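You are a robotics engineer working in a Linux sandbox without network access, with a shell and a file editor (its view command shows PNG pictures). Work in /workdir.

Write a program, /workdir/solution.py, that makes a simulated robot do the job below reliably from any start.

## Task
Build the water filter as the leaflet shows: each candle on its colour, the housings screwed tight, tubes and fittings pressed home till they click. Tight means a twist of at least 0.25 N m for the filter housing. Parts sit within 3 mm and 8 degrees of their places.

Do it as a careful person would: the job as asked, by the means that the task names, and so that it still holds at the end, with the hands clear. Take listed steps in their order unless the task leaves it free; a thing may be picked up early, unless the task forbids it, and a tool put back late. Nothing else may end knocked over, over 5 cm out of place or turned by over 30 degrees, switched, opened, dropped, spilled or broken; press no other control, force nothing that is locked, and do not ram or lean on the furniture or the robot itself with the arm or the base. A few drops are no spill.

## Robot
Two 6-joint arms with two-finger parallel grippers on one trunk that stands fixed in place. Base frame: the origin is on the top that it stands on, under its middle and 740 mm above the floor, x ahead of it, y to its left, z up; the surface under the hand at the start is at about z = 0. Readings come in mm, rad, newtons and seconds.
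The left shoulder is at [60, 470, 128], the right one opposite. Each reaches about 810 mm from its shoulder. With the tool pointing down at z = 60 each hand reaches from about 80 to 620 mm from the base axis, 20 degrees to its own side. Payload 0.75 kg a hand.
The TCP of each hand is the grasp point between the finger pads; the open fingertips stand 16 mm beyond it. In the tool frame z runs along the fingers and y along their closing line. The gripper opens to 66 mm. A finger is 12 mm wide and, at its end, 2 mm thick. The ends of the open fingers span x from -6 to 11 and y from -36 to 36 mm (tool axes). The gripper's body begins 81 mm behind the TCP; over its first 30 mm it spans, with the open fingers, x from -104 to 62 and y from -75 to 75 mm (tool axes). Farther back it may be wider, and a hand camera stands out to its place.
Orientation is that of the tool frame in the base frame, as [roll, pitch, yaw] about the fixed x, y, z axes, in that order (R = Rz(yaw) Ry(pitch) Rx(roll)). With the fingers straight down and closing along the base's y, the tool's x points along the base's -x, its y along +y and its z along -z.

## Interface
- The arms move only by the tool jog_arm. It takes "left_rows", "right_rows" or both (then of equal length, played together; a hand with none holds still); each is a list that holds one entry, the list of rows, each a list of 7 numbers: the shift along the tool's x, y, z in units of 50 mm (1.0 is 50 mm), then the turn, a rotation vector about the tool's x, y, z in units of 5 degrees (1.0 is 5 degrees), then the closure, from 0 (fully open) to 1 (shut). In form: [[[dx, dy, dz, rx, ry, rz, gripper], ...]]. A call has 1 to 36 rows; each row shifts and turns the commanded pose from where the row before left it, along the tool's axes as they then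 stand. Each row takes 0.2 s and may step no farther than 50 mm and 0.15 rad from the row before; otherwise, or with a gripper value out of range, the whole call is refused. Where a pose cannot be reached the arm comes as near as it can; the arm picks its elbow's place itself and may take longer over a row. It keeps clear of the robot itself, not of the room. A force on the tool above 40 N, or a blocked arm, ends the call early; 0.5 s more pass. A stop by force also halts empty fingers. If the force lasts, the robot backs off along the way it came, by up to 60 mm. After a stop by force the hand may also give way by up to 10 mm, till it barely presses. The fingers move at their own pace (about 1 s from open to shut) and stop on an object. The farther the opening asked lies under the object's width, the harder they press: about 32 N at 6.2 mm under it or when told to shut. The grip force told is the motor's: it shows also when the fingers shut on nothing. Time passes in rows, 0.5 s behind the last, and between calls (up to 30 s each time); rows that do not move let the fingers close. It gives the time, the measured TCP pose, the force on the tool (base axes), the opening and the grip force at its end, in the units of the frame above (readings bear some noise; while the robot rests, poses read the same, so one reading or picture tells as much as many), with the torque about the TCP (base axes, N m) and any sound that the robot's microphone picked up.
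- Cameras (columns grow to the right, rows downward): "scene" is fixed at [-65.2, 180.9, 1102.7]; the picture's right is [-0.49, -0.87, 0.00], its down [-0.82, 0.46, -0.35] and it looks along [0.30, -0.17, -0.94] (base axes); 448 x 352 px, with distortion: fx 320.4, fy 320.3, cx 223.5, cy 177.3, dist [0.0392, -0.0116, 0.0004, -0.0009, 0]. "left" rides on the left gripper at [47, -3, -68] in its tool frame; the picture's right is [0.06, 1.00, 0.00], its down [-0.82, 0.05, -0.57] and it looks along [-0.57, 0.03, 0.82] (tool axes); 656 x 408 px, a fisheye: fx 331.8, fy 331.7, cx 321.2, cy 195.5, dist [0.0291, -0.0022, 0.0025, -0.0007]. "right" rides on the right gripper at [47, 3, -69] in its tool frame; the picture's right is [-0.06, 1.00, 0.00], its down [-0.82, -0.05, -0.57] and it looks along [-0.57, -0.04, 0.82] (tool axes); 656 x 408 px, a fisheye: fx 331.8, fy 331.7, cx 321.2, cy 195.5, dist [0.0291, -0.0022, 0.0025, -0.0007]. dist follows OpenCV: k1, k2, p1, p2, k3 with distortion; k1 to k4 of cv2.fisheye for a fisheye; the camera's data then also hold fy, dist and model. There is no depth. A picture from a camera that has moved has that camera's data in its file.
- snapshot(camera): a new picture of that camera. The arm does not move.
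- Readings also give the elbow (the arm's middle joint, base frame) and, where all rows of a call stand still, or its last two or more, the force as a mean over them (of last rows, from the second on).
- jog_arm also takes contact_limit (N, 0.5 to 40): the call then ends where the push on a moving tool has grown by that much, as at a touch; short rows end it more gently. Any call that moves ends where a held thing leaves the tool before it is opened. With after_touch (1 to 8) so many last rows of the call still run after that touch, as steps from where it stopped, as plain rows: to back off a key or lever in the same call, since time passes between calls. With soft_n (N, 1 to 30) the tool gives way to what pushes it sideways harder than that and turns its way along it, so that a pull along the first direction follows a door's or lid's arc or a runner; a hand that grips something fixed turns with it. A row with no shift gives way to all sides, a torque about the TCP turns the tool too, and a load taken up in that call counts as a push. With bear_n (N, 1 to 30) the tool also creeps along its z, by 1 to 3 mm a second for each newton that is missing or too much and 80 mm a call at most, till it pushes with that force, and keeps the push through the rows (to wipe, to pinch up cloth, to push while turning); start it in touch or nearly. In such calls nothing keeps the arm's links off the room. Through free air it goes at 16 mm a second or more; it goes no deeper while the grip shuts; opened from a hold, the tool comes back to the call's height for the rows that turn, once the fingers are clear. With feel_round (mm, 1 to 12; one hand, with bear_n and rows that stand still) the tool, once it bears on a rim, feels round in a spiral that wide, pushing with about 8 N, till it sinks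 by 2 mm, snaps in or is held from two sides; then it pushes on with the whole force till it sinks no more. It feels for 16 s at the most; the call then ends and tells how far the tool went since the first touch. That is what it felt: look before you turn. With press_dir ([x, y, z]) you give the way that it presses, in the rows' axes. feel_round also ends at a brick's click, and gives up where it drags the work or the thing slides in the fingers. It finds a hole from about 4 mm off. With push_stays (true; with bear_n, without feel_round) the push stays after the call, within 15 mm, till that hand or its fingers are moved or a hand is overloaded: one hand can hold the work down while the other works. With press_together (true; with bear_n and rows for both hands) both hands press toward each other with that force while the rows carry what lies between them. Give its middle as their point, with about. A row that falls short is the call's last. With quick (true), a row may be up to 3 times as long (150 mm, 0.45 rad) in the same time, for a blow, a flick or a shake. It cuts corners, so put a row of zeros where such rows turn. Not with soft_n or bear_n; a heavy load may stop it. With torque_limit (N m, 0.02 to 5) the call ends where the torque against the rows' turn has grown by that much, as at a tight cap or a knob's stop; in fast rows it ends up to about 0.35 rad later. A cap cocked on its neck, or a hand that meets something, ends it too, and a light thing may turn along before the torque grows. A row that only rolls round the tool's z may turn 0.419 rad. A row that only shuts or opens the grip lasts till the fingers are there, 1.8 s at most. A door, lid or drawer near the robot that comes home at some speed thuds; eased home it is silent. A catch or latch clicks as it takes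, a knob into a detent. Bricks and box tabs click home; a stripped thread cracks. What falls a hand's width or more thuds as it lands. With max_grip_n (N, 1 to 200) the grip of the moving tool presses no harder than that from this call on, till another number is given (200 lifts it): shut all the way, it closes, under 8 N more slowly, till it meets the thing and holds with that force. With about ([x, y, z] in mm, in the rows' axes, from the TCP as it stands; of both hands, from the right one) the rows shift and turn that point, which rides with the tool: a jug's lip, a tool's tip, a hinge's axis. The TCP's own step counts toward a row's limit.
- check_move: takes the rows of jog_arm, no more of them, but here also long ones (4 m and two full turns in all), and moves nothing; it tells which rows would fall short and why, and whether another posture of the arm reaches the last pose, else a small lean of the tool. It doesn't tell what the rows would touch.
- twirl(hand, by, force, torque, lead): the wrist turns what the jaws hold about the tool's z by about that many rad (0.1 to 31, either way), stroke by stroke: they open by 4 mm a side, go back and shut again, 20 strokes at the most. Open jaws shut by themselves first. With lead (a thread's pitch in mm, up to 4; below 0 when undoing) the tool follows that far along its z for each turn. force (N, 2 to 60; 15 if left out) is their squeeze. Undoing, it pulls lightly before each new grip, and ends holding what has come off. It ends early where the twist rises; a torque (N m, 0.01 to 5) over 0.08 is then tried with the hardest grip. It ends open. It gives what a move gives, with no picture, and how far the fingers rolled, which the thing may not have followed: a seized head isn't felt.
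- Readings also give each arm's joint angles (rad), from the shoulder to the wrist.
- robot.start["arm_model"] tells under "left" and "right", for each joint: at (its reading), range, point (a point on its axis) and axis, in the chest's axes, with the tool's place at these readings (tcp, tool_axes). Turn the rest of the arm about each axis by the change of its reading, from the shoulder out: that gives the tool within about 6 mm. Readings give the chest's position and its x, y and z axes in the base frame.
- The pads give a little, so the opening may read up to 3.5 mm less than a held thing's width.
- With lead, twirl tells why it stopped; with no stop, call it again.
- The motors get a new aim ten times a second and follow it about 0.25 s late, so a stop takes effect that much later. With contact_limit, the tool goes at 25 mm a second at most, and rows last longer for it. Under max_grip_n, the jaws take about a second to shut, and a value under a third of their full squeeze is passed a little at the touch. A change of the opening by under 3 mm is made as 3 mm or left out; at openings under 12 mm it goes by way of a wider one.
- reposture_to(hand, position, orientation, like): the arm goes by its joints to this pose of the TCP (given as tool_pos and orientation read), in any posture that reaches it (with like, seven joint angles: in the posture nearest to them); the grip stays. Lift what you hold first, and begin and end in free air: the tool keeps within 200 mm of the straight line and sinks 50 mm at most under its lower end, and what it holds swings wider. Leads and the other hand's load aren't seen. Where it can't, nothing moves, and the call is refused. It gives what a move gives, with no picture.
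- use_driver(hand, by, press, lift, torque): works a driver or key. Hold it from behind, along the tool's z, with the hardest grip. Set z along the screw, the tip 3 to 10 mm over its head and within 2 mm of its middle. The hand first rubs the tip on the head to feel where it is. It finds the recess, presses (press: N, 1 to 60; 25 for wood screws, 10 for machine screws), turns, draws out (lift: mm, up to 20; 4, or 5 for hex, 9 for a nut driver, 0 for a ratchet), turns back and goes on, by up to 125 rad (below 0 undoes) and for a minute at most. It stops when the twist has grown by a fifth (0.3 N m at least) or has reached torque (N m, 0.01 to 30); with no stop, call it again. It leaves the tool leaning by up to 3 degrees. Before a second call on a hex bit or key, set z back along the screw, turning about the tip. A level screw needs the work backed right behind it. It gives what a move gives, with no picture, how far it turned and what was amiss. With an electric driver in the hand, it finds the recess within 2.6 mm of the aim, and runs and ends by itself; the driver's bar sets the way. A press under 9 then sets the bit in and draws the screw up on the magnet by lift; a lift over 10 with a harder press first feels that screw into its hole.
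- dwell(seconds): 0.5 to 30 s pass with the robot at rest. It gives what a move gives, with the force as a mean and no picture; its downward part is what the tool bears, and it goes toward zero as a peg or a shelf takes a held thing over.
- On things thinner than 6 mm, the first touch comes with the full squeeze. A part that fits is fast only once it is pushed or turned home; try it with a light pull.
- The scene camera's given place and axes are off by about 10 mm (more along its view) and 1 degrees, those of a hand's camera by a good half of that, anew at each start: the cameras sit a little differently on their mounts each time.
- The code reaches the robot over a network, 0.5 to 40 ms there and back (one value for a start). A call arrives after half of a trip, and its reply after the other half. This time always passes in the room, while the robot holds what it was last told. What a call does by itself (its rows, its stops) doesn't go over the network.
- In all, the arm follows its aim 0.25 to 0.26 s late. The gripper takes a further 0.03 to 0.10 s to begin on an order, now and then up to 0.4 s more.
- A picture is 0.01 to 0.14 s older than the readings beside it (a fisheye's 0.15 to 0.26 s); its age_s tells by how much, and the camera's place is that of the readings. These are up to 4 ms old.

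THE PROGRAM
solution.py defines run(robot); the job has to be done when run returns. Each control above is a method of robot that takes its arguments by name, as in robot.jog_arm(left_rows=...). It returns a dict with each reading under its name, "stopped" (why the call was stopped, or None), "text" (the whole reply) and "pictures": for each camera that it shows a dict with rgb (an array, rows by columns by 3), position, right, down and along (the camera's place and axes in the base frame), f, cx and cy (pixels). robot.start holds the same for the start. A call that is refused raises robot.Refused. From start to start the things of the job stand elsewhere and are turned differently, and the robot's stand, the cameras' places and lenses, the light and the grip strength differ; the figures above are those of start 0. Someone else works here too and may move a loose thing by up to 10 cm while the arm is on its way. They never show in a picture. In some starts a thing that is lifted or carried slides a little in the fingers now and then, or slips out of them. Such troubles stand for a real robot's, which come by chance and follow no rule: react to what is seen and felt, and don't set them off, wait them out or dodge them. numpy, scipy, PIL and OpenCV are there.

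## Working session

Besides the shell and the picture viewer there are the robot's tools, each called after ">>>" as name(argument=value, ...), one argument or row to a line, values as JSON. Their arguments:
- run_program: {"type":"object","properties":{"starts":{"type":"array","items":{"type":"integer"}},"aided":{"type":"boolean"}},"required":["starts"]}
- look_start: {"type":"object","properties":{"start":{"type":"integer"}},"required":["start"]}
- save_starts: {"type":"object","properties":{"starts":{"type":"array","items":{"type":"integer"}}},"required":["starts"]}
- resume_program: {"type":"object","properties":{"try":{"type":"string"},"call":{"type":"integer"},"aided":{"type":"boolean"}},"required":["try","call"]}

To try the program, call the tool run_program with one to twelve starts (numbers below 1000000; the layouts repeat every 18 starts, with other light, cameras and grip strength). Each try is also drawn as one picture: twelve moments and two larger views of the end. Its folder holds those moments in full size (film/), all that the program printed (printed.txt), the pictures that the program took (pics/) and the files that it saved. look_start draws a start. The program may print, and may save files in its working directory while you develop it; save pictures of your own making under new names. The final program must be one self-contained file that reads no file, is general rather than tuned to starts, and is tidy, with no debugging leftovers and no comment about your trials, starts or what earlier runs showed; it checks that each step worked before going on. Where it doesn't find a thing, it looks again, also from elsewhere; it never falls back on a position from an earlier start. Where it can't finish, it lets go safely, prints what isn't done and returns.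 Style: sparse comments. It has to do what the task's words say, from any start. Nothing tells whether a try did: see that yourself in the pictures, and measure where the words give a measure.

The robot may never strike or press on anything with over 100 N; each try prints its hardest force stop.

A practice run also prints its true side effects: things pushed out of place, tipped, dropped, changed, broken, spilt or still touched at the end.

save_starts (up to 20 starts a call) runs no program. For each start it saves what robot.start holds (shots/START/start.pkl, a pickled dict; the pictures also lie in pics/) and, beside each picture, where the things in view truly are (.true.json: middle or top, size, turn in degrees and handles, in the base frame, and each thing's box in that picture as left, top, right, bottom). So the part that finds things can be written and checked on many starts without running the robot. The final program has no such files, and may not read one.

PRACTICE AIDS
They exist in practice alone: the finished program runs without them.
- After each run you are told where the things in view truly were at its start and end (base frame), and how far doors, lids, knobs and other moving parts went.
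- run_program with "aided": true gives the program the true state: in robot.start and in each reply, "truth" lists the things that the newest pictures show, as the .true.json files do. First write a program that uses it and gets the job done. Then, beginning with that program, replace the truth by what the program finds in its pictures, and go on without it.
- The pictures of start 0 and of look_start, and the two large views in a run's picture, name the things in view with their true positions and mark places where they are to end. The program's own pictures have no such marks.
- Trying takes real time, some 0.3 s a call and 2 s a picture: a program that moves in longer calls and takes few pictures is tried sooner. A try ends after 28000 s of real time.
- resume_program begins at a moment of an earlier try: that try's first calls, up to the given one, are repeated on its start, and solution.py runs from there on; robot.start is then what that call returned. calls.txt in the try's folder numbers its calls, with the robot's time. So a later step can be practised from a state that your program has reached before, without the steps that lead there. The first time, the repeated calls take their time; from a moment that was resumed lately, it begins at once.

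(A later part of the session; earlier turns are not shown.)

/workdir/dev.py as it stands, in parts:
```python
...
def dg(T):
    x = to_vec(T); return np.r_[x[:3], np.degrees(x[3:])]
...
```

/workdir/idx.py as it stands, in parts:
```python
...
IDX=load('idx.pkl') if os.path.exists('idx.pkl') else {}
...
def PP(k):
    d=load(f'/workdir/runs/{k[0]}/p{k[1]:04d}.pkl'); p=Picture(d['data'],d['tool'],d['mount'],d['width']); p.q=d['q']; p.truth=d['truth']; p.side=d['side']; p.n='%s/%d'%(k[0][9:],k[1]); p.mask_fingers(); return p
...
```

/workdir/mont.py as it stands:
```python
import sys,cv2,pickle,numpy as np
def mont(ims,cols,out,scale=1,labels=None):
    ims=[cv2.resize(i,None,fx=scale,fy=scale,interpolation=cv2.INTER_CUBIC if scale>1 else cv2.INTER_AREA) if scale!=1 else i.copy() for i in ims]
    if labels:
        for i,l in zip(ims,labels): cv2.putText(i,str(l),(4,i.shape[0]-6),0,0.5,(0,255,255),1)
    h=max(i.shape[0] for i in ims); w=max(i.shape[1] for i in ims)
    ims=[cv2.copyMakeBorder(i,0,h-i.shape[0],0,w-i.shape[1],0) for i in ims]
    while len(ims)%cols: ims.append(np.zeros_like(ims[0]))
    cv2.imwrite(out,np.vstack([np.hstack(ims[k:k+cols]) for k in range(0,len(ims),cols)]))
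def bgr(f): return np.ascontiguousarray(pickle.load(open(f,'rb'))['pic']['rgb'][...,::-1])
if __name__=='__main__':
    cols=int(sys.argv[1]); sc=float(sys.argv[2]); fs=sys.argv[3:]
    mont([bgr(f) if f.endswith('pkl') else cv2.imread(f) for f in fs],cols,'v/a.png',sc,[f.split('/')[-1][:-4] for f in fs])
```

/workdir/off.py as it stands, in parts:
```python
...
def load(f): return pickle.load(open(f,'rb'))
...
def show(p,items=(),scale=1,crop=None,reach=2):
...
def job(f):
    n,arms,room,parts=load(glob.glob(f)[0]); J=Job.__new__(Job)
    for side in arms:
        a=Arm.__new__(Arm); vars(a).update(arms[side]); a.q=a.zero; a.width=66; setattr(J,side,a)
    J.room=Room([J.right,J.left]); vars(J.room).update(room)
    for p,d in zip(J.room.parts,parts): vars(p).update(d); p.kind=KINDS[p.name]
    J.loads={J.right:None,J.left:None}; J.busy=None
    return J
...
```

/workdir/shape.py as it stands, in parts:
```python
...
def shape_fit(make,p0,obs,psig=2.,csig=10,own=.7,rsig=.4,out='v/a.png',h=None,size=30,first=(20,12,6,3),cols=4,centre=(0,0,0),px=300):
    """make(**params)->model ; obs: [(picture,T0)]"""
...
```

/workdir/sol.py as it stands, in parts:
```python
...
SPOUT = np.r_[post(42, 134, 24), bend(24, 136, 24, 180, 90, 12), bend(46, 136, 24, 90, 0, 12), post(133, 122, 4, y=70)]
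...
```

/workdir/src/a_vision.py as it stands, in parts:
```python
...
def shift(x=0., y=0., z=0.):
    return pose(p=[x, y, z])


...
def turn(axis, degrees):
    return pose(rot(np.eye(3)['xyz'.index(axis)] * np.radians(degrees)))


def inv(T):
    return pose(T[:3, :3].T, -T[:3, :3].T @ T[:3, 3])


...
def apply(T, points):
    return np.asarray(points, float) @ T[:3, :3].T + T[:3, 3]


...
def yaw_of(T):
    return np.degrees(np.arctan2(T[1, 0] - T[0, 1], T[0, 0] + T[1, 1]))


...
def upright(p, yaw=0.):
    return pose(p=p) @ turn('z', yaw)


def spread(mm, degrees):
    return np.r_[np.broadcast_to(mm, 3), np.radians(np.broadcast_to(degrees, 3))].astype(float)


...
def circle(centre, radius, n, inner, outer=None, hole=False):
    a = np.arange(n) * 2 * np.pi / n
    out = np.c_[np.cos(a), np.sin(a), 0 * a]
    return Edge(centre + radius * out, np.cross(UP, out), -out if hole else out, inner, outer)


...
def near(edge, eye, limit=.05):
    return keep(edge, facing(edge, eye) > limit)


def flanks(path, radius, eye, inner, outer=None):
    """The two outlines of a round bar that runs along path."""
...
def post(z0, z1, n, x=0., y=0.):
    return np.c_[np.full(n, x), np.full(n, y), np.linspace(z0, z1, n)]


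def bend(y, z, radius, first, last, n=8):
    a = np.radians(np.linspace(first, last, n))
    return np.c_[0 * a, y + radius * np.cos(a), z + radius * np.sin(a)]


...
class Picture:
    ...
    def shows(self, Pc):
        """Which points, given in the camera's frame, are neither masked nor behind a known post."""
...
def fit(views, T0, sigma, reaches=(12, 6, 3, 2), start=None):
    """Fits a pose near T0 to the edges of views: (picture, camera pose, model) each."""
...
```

View /workdir/v/a.png

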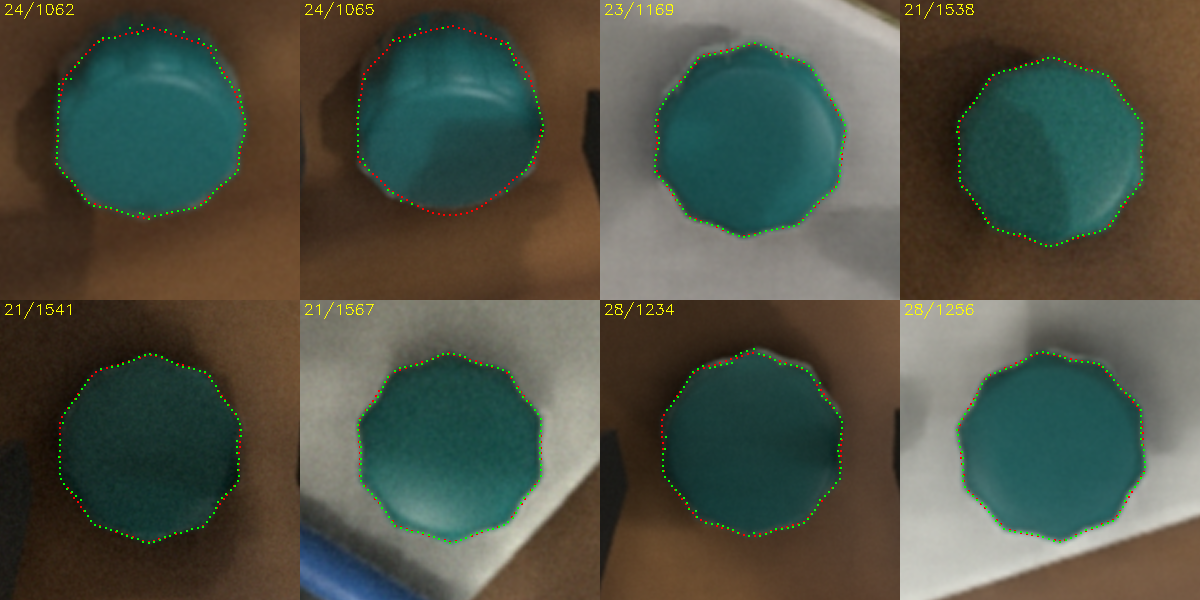

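View /workdir/v/b.png

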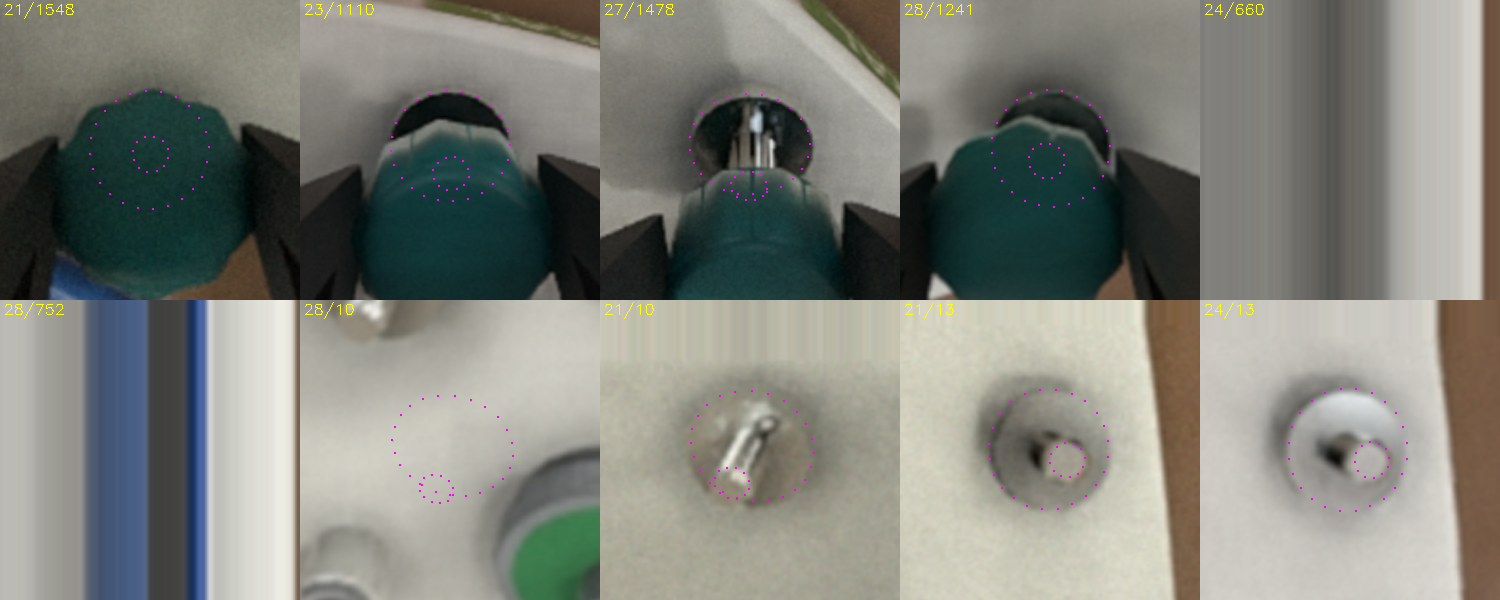

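```bash
cd /workdir && cat > t12.py <<'E'
from idx import *
J={s:job(sorted(glob.glob(f'runs/025_start{s}/s0*.pkl'))[0]) for s in (21,23,24,26,27,28)}
last={21:1082,23:830,24:777,26:890,27:1190,28:845}
c=[]
for k,v in IDX.items():
    if not k[0].startswith('025') or not 40<k[1]<last[int(k[0][9:])]: continue
    T=J[int(k[0][9:])].room.parts[-1].T; q=apply(inv(v['cam']),apply(T,[[0,0,30],[0,0,140],[0,70,125]])); d=np.linalg.norm(q[1])
    if (q[:,2]>0).all() and (abs(q[:,0]/q[:,2])<1.2).all() and (-.6<q[:,1]/q[:,2]).all() and (q[:,1]/q[:,2]<0.0).all(): c.append((d,k,T))
c.sort(key=lambda x:x[0]); ims=[]; print(len(c))
for d,k,T in c[:12]:
    p=PP(k); h=int(110*330/(d+50)); ims.append(show(p,[(T,spout_model)],200/h,(apply(T,[0,30,110]),h))); print(k,d)
mont(ims,4,'v/a.png')
sh=lambda eye:[circle([0,0,0],8.5,40,'grey')]
for k in (('025_start23',848),('025_start27',1192),('025_start27',1213),('025_start27',1201)):
    p=PP(k); T=J[int(k[0][9:])].room.parts[-1].T
    f=max((fit([(p,p.camera,sh)],T@shift(x,y,36),spread(8,2),(20,10,6,3,2)) for x in (-15,0,15) for y in (-15,0,15)),key=lambda f:f.hits); print(k,dg(f.T),f.hits,f.tried)
E
python3 t12.py
```

```text
9
('025_start26', 56) 207.14103957615922
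('025_start21', 1005) 261.53781756491634
('025_start27', 702) 279.05682581312436
('025_start27', 366) 280.6664179288269
('025_start27', 472) 282.2690991503764
('025_start27', 763) 283.6715976524046
('025_start21', 993) 347.9529485448079
('025_start27', 448) 371.27280081627777
('025_start27', 739) 371.75022123307383
('025_start23', 848) [502.25 142.37  33.36  -0.57   2.58   2.21] 24 40
('025_start27', 1192) [413.94  92.25  39.34  -3.16   1.13  -7.  ] 26 40
('025_start27', 1213) [429.71  86.08  37.37  -2.24   0.28  -6.98] 29 40
('025_start27', 1201) [421.08  90.44  37.53  -2.57   0.92  -7.  ] 27 40
```

View /workdir/v/a.png

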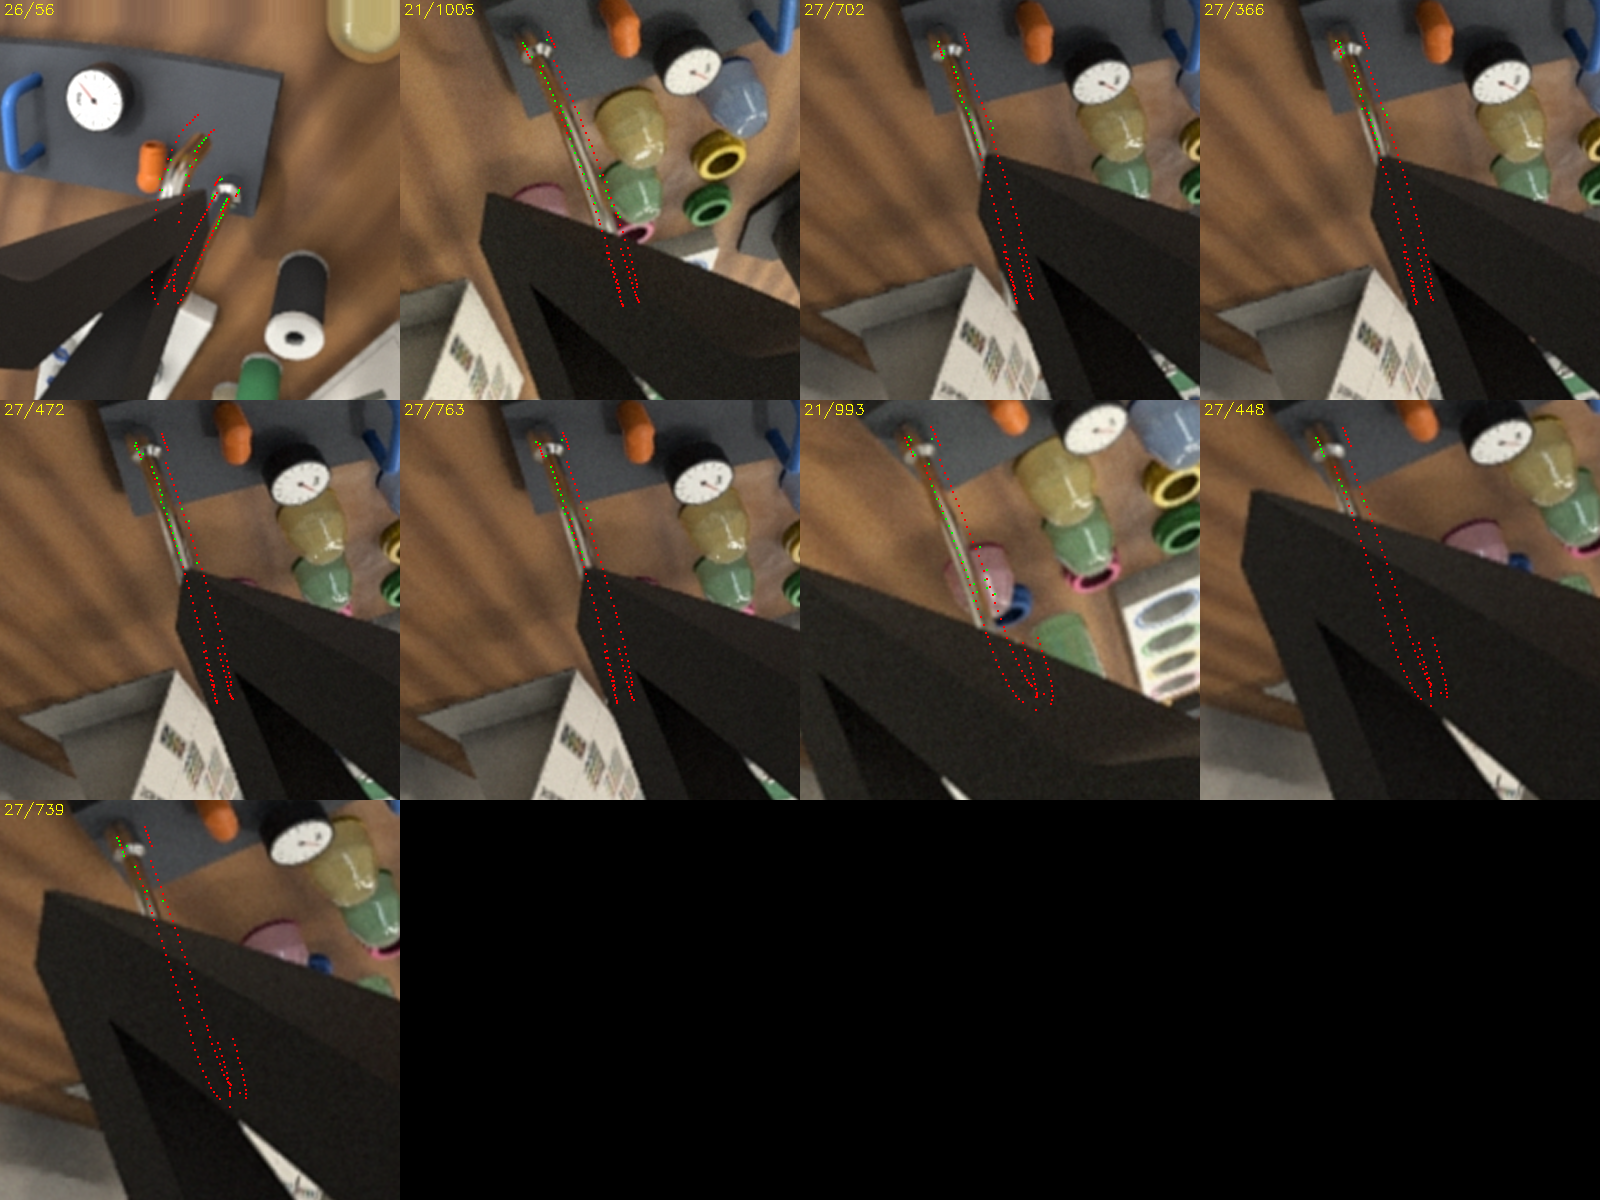

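```bash
cd /workdir && cat > t12.py <<'E'
from off import *
ims=[]
for s in range(18):
    d=load(f'shots/{s}/start.pkl')['pictures']['scene']
    X,Y=np.meshgrid(np.arange(700,-50,-2.5),np.arange(700,-700,-2.5),indexing='ij'); Q=np.stack([X,Y,0*X+20],-1)-d['position']
    C=Q@np.array([d['right'],d['down'],d['along']]).T; xy=C[...,:2]/C[...,2:]; r2=(xy**2).sum(-1,keepdims=True)
    uv=(xy*(1+d['dist'][0]*r2+d['dist'][1]*r2**2)*d['f']+[d['cx'],d['cy']]).astype(np.float32)
    im=cv2.remap(np.ascontiguousarray(d['rgb'][...,::-1]),uv,None,cv2.INTER_CUBIC)
    for y in range(-600,601,200):
        for x in range(0,601,200): cv2.circle(im,(int((700-y)/2.5),int((700-x)/2.5)),1,(0,255,0),-1)
    ims.append(im)
mont(ims,3,'v/a.png',1,list(range(18)))
E
python3 t12.py
```

```text
(no output)
```

View /workdir/v/a.png

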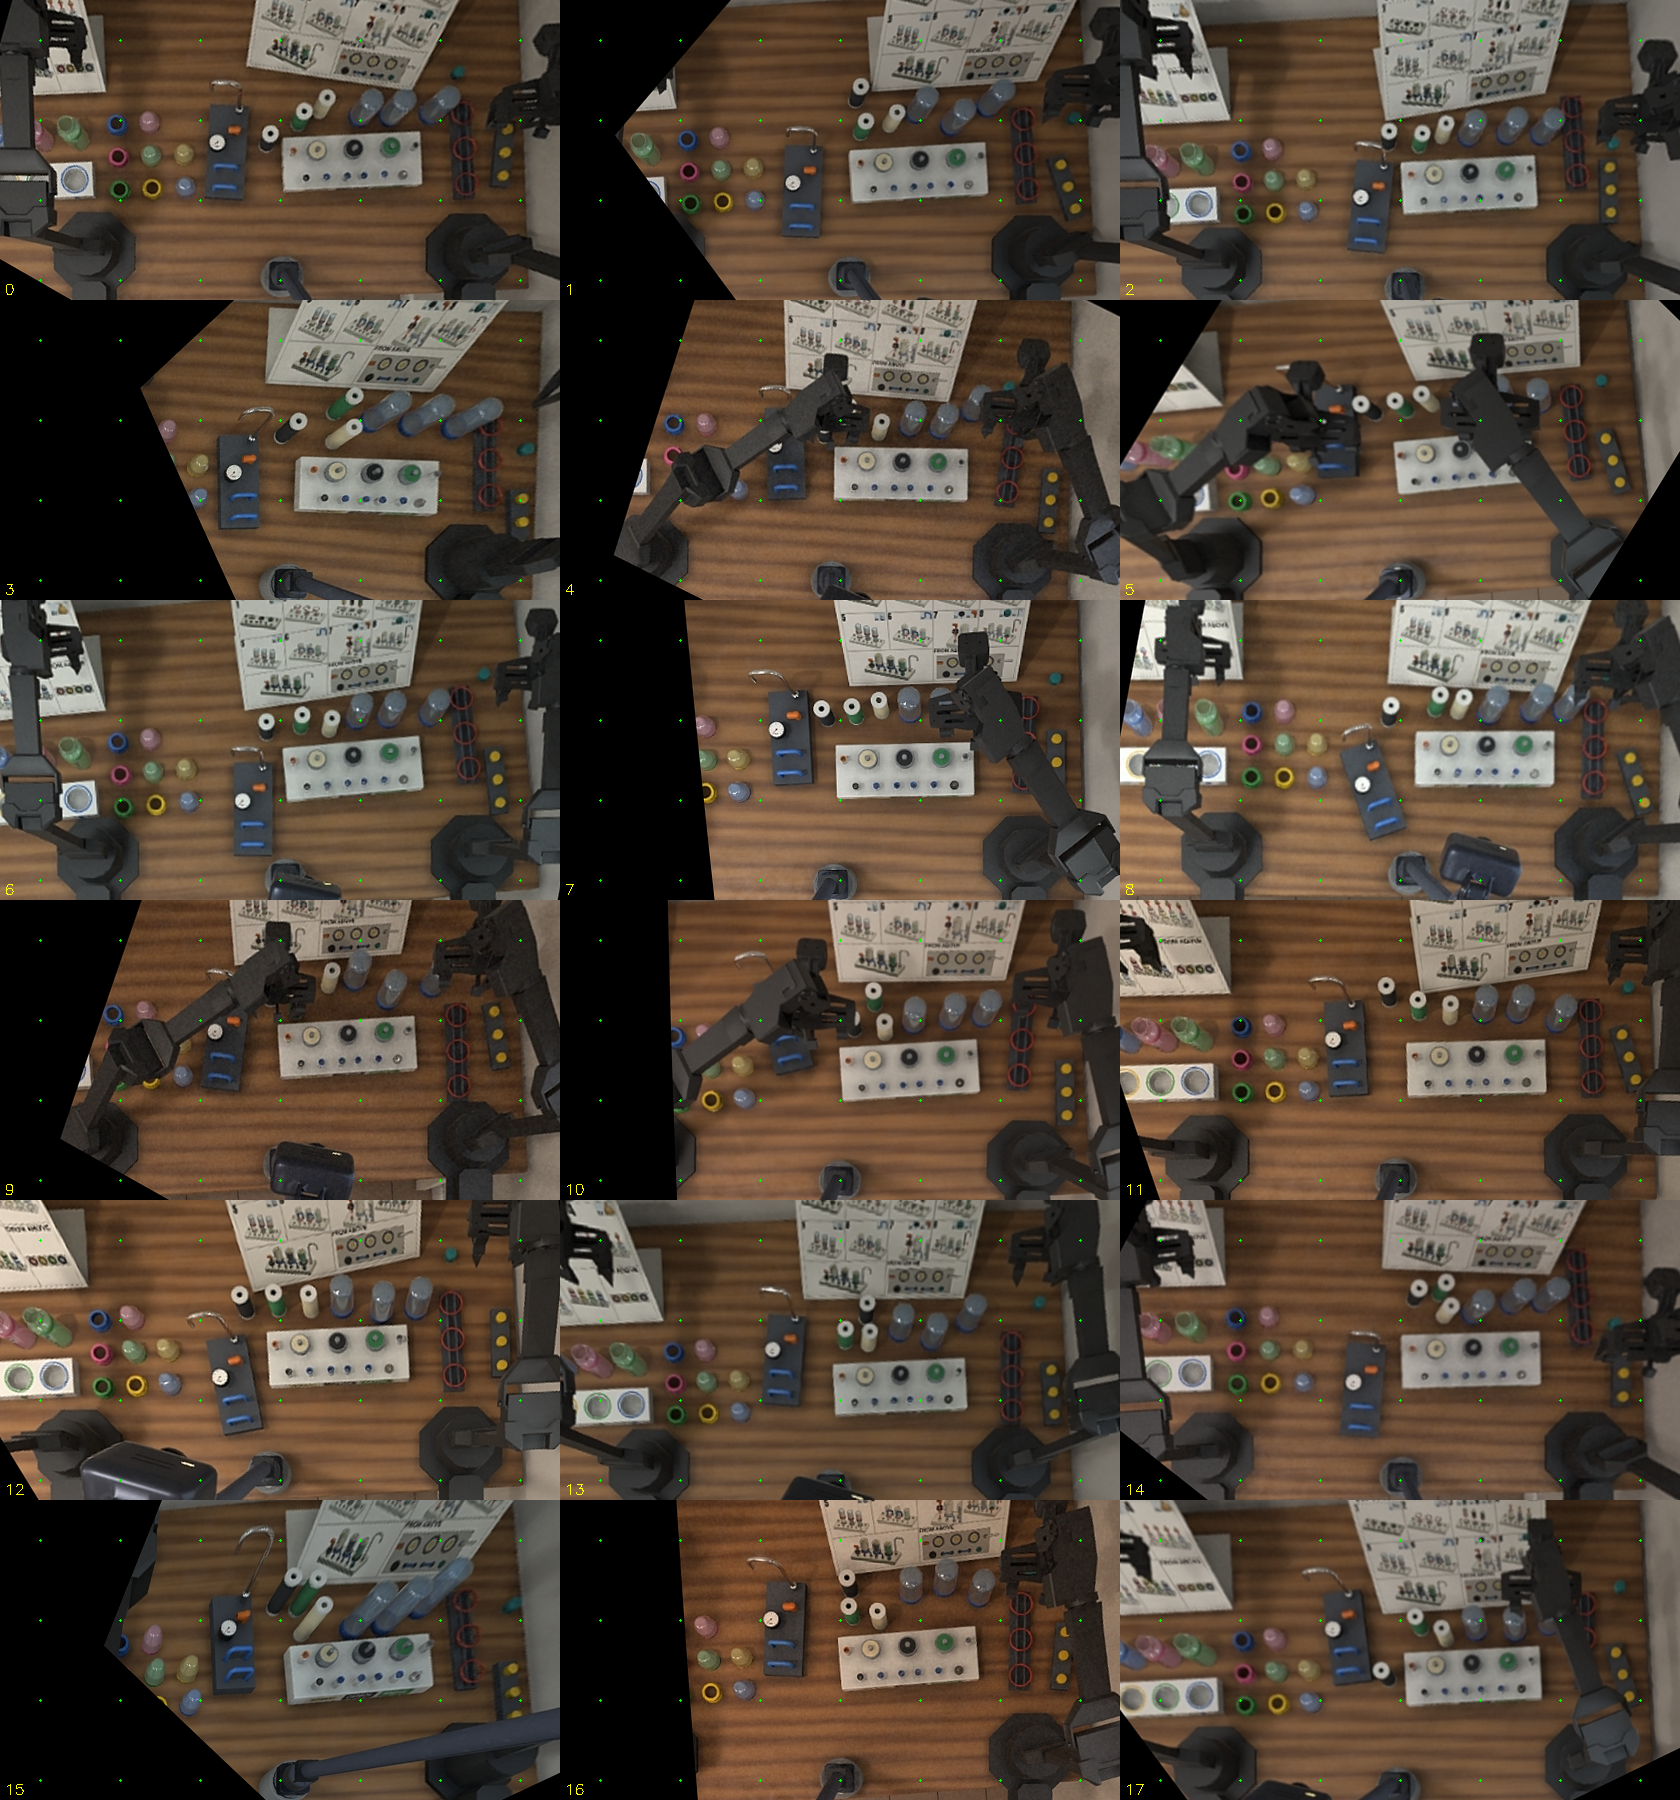

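```bash
cd /workdir && cat > t12.py <<'E'
from idx import *
from shape import *
def make(R,yh,zt,r,zs,ze):
    path=np.r_[post(90,zt-R-2,10),bend(R,zt-R,R,180,90,12),bend(yh-R,zt-R,R,90,0,12),post(zt-R-2,ze,4,y=yh)]
    return lambda eye: flanks(path,r,eye,'grey')+[near(circle([0,0,zs],8.5,40,'grey'),eye,-.3)]
p0=dict(R=24,yh=64,zt=161,r=4,zs=35,ze=125); c=[]
for run in sorted({k[0] for k in IDX}):
    J=job(sorted(glob.glob(f'runs/{run}/s0*.pkl'))[0]); T=J.room.parts[-1].T
    if T is None: continue
    T=upright(T[:3,3],yaw_of(T))@turn('x',-2)
    for k in sorted(k for k in IDX if k[0]==run and 20<k[1]<61):
        q=apply(inv(IDX[k]['cam']),apply(T,[[0,0,35],[0,30,160]]))
        if not((q[:,2]>0).all() and (abs(q[:,0]/q[:,2])<1.3).all() and (abs(q[:,1]/q[:,2])<.65).all()): continue
        p=PP(k)
        if p.shows(apply(inv(p.camera)@T,SPOUT[20:])).mean()<.7: continue
        f=max((fit([(p,p.camera,make(**p0))],T@shift(x,y),spread((6,6,1),(.5,.5,4)),(14,8,5,3,2)) for x,y in ((0,0),(6,0),(-6,0))),key=lambda f:f.hits); c.append((f.hits,f.tried,p,f.T))
c.sort(key=lambda x:-x[0]); print([(x[2].n,x[0],x[1]) for x in c])
ims=shape_fit(make,p0,[x[2:] for x in c[:8]],centre=(0,25,120),size=75,first=(3,),own=1.5,px=400)
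mont(ims,4,'v/a.png')
E
time python3 t12.py
```

```text
[('8/25', 64, 102), ('2/59', 57, 101), ('7/56', 57, 102), ('14/25', 56, 94), ('0/56', 51, 103), ('11/56', 51, 98), ('13/56', 50, 101), ('14/59', 50, 101), ('9/56', 50, 102), ('21/56', 50, 99), ('4/56', 49, 95), ('27/56', 48, 102), ('6/59', 46, 101), ('24/59', 45, 101)]
{'R': 24.26, 'yh': 64.53, 'zt': 160.91, 'r': 3.94, 'zs': 35.0, 'ze': 125.0} mad 0.05
8/25 [ 0.28 -0.34  0.61  0.12 -0.27 -0.41] 64 102
2/59 [ 1.09 -0.91 -2.04  0.38  0.38 -0.5 ] 57 101
7/56 [ 1.81 -1.01 -1.9   0.26 -0.21 -0.73] 56 102
14/25 [ 0.18  1.09 -1.56  0.17 -0.08 -0.47] 56 94
0/56 [ 0.55 -0.59 -1.19  0.07  0.05 -0.48] 54 103
11/56 [ 1.34 -1.96 -3.93  0.02  0.53 -0.5 ] 56 96
13/56 [ 1.63 -1.39 -2.3   0.07 -0.51 -0.6 ] 51 101
14/59 [ 1.61 -0.97 -2.32  0.17 -0.09 -0.63] 53 101
real	0m26.000s
user	0m27.347s
sys	0m0.237s
```

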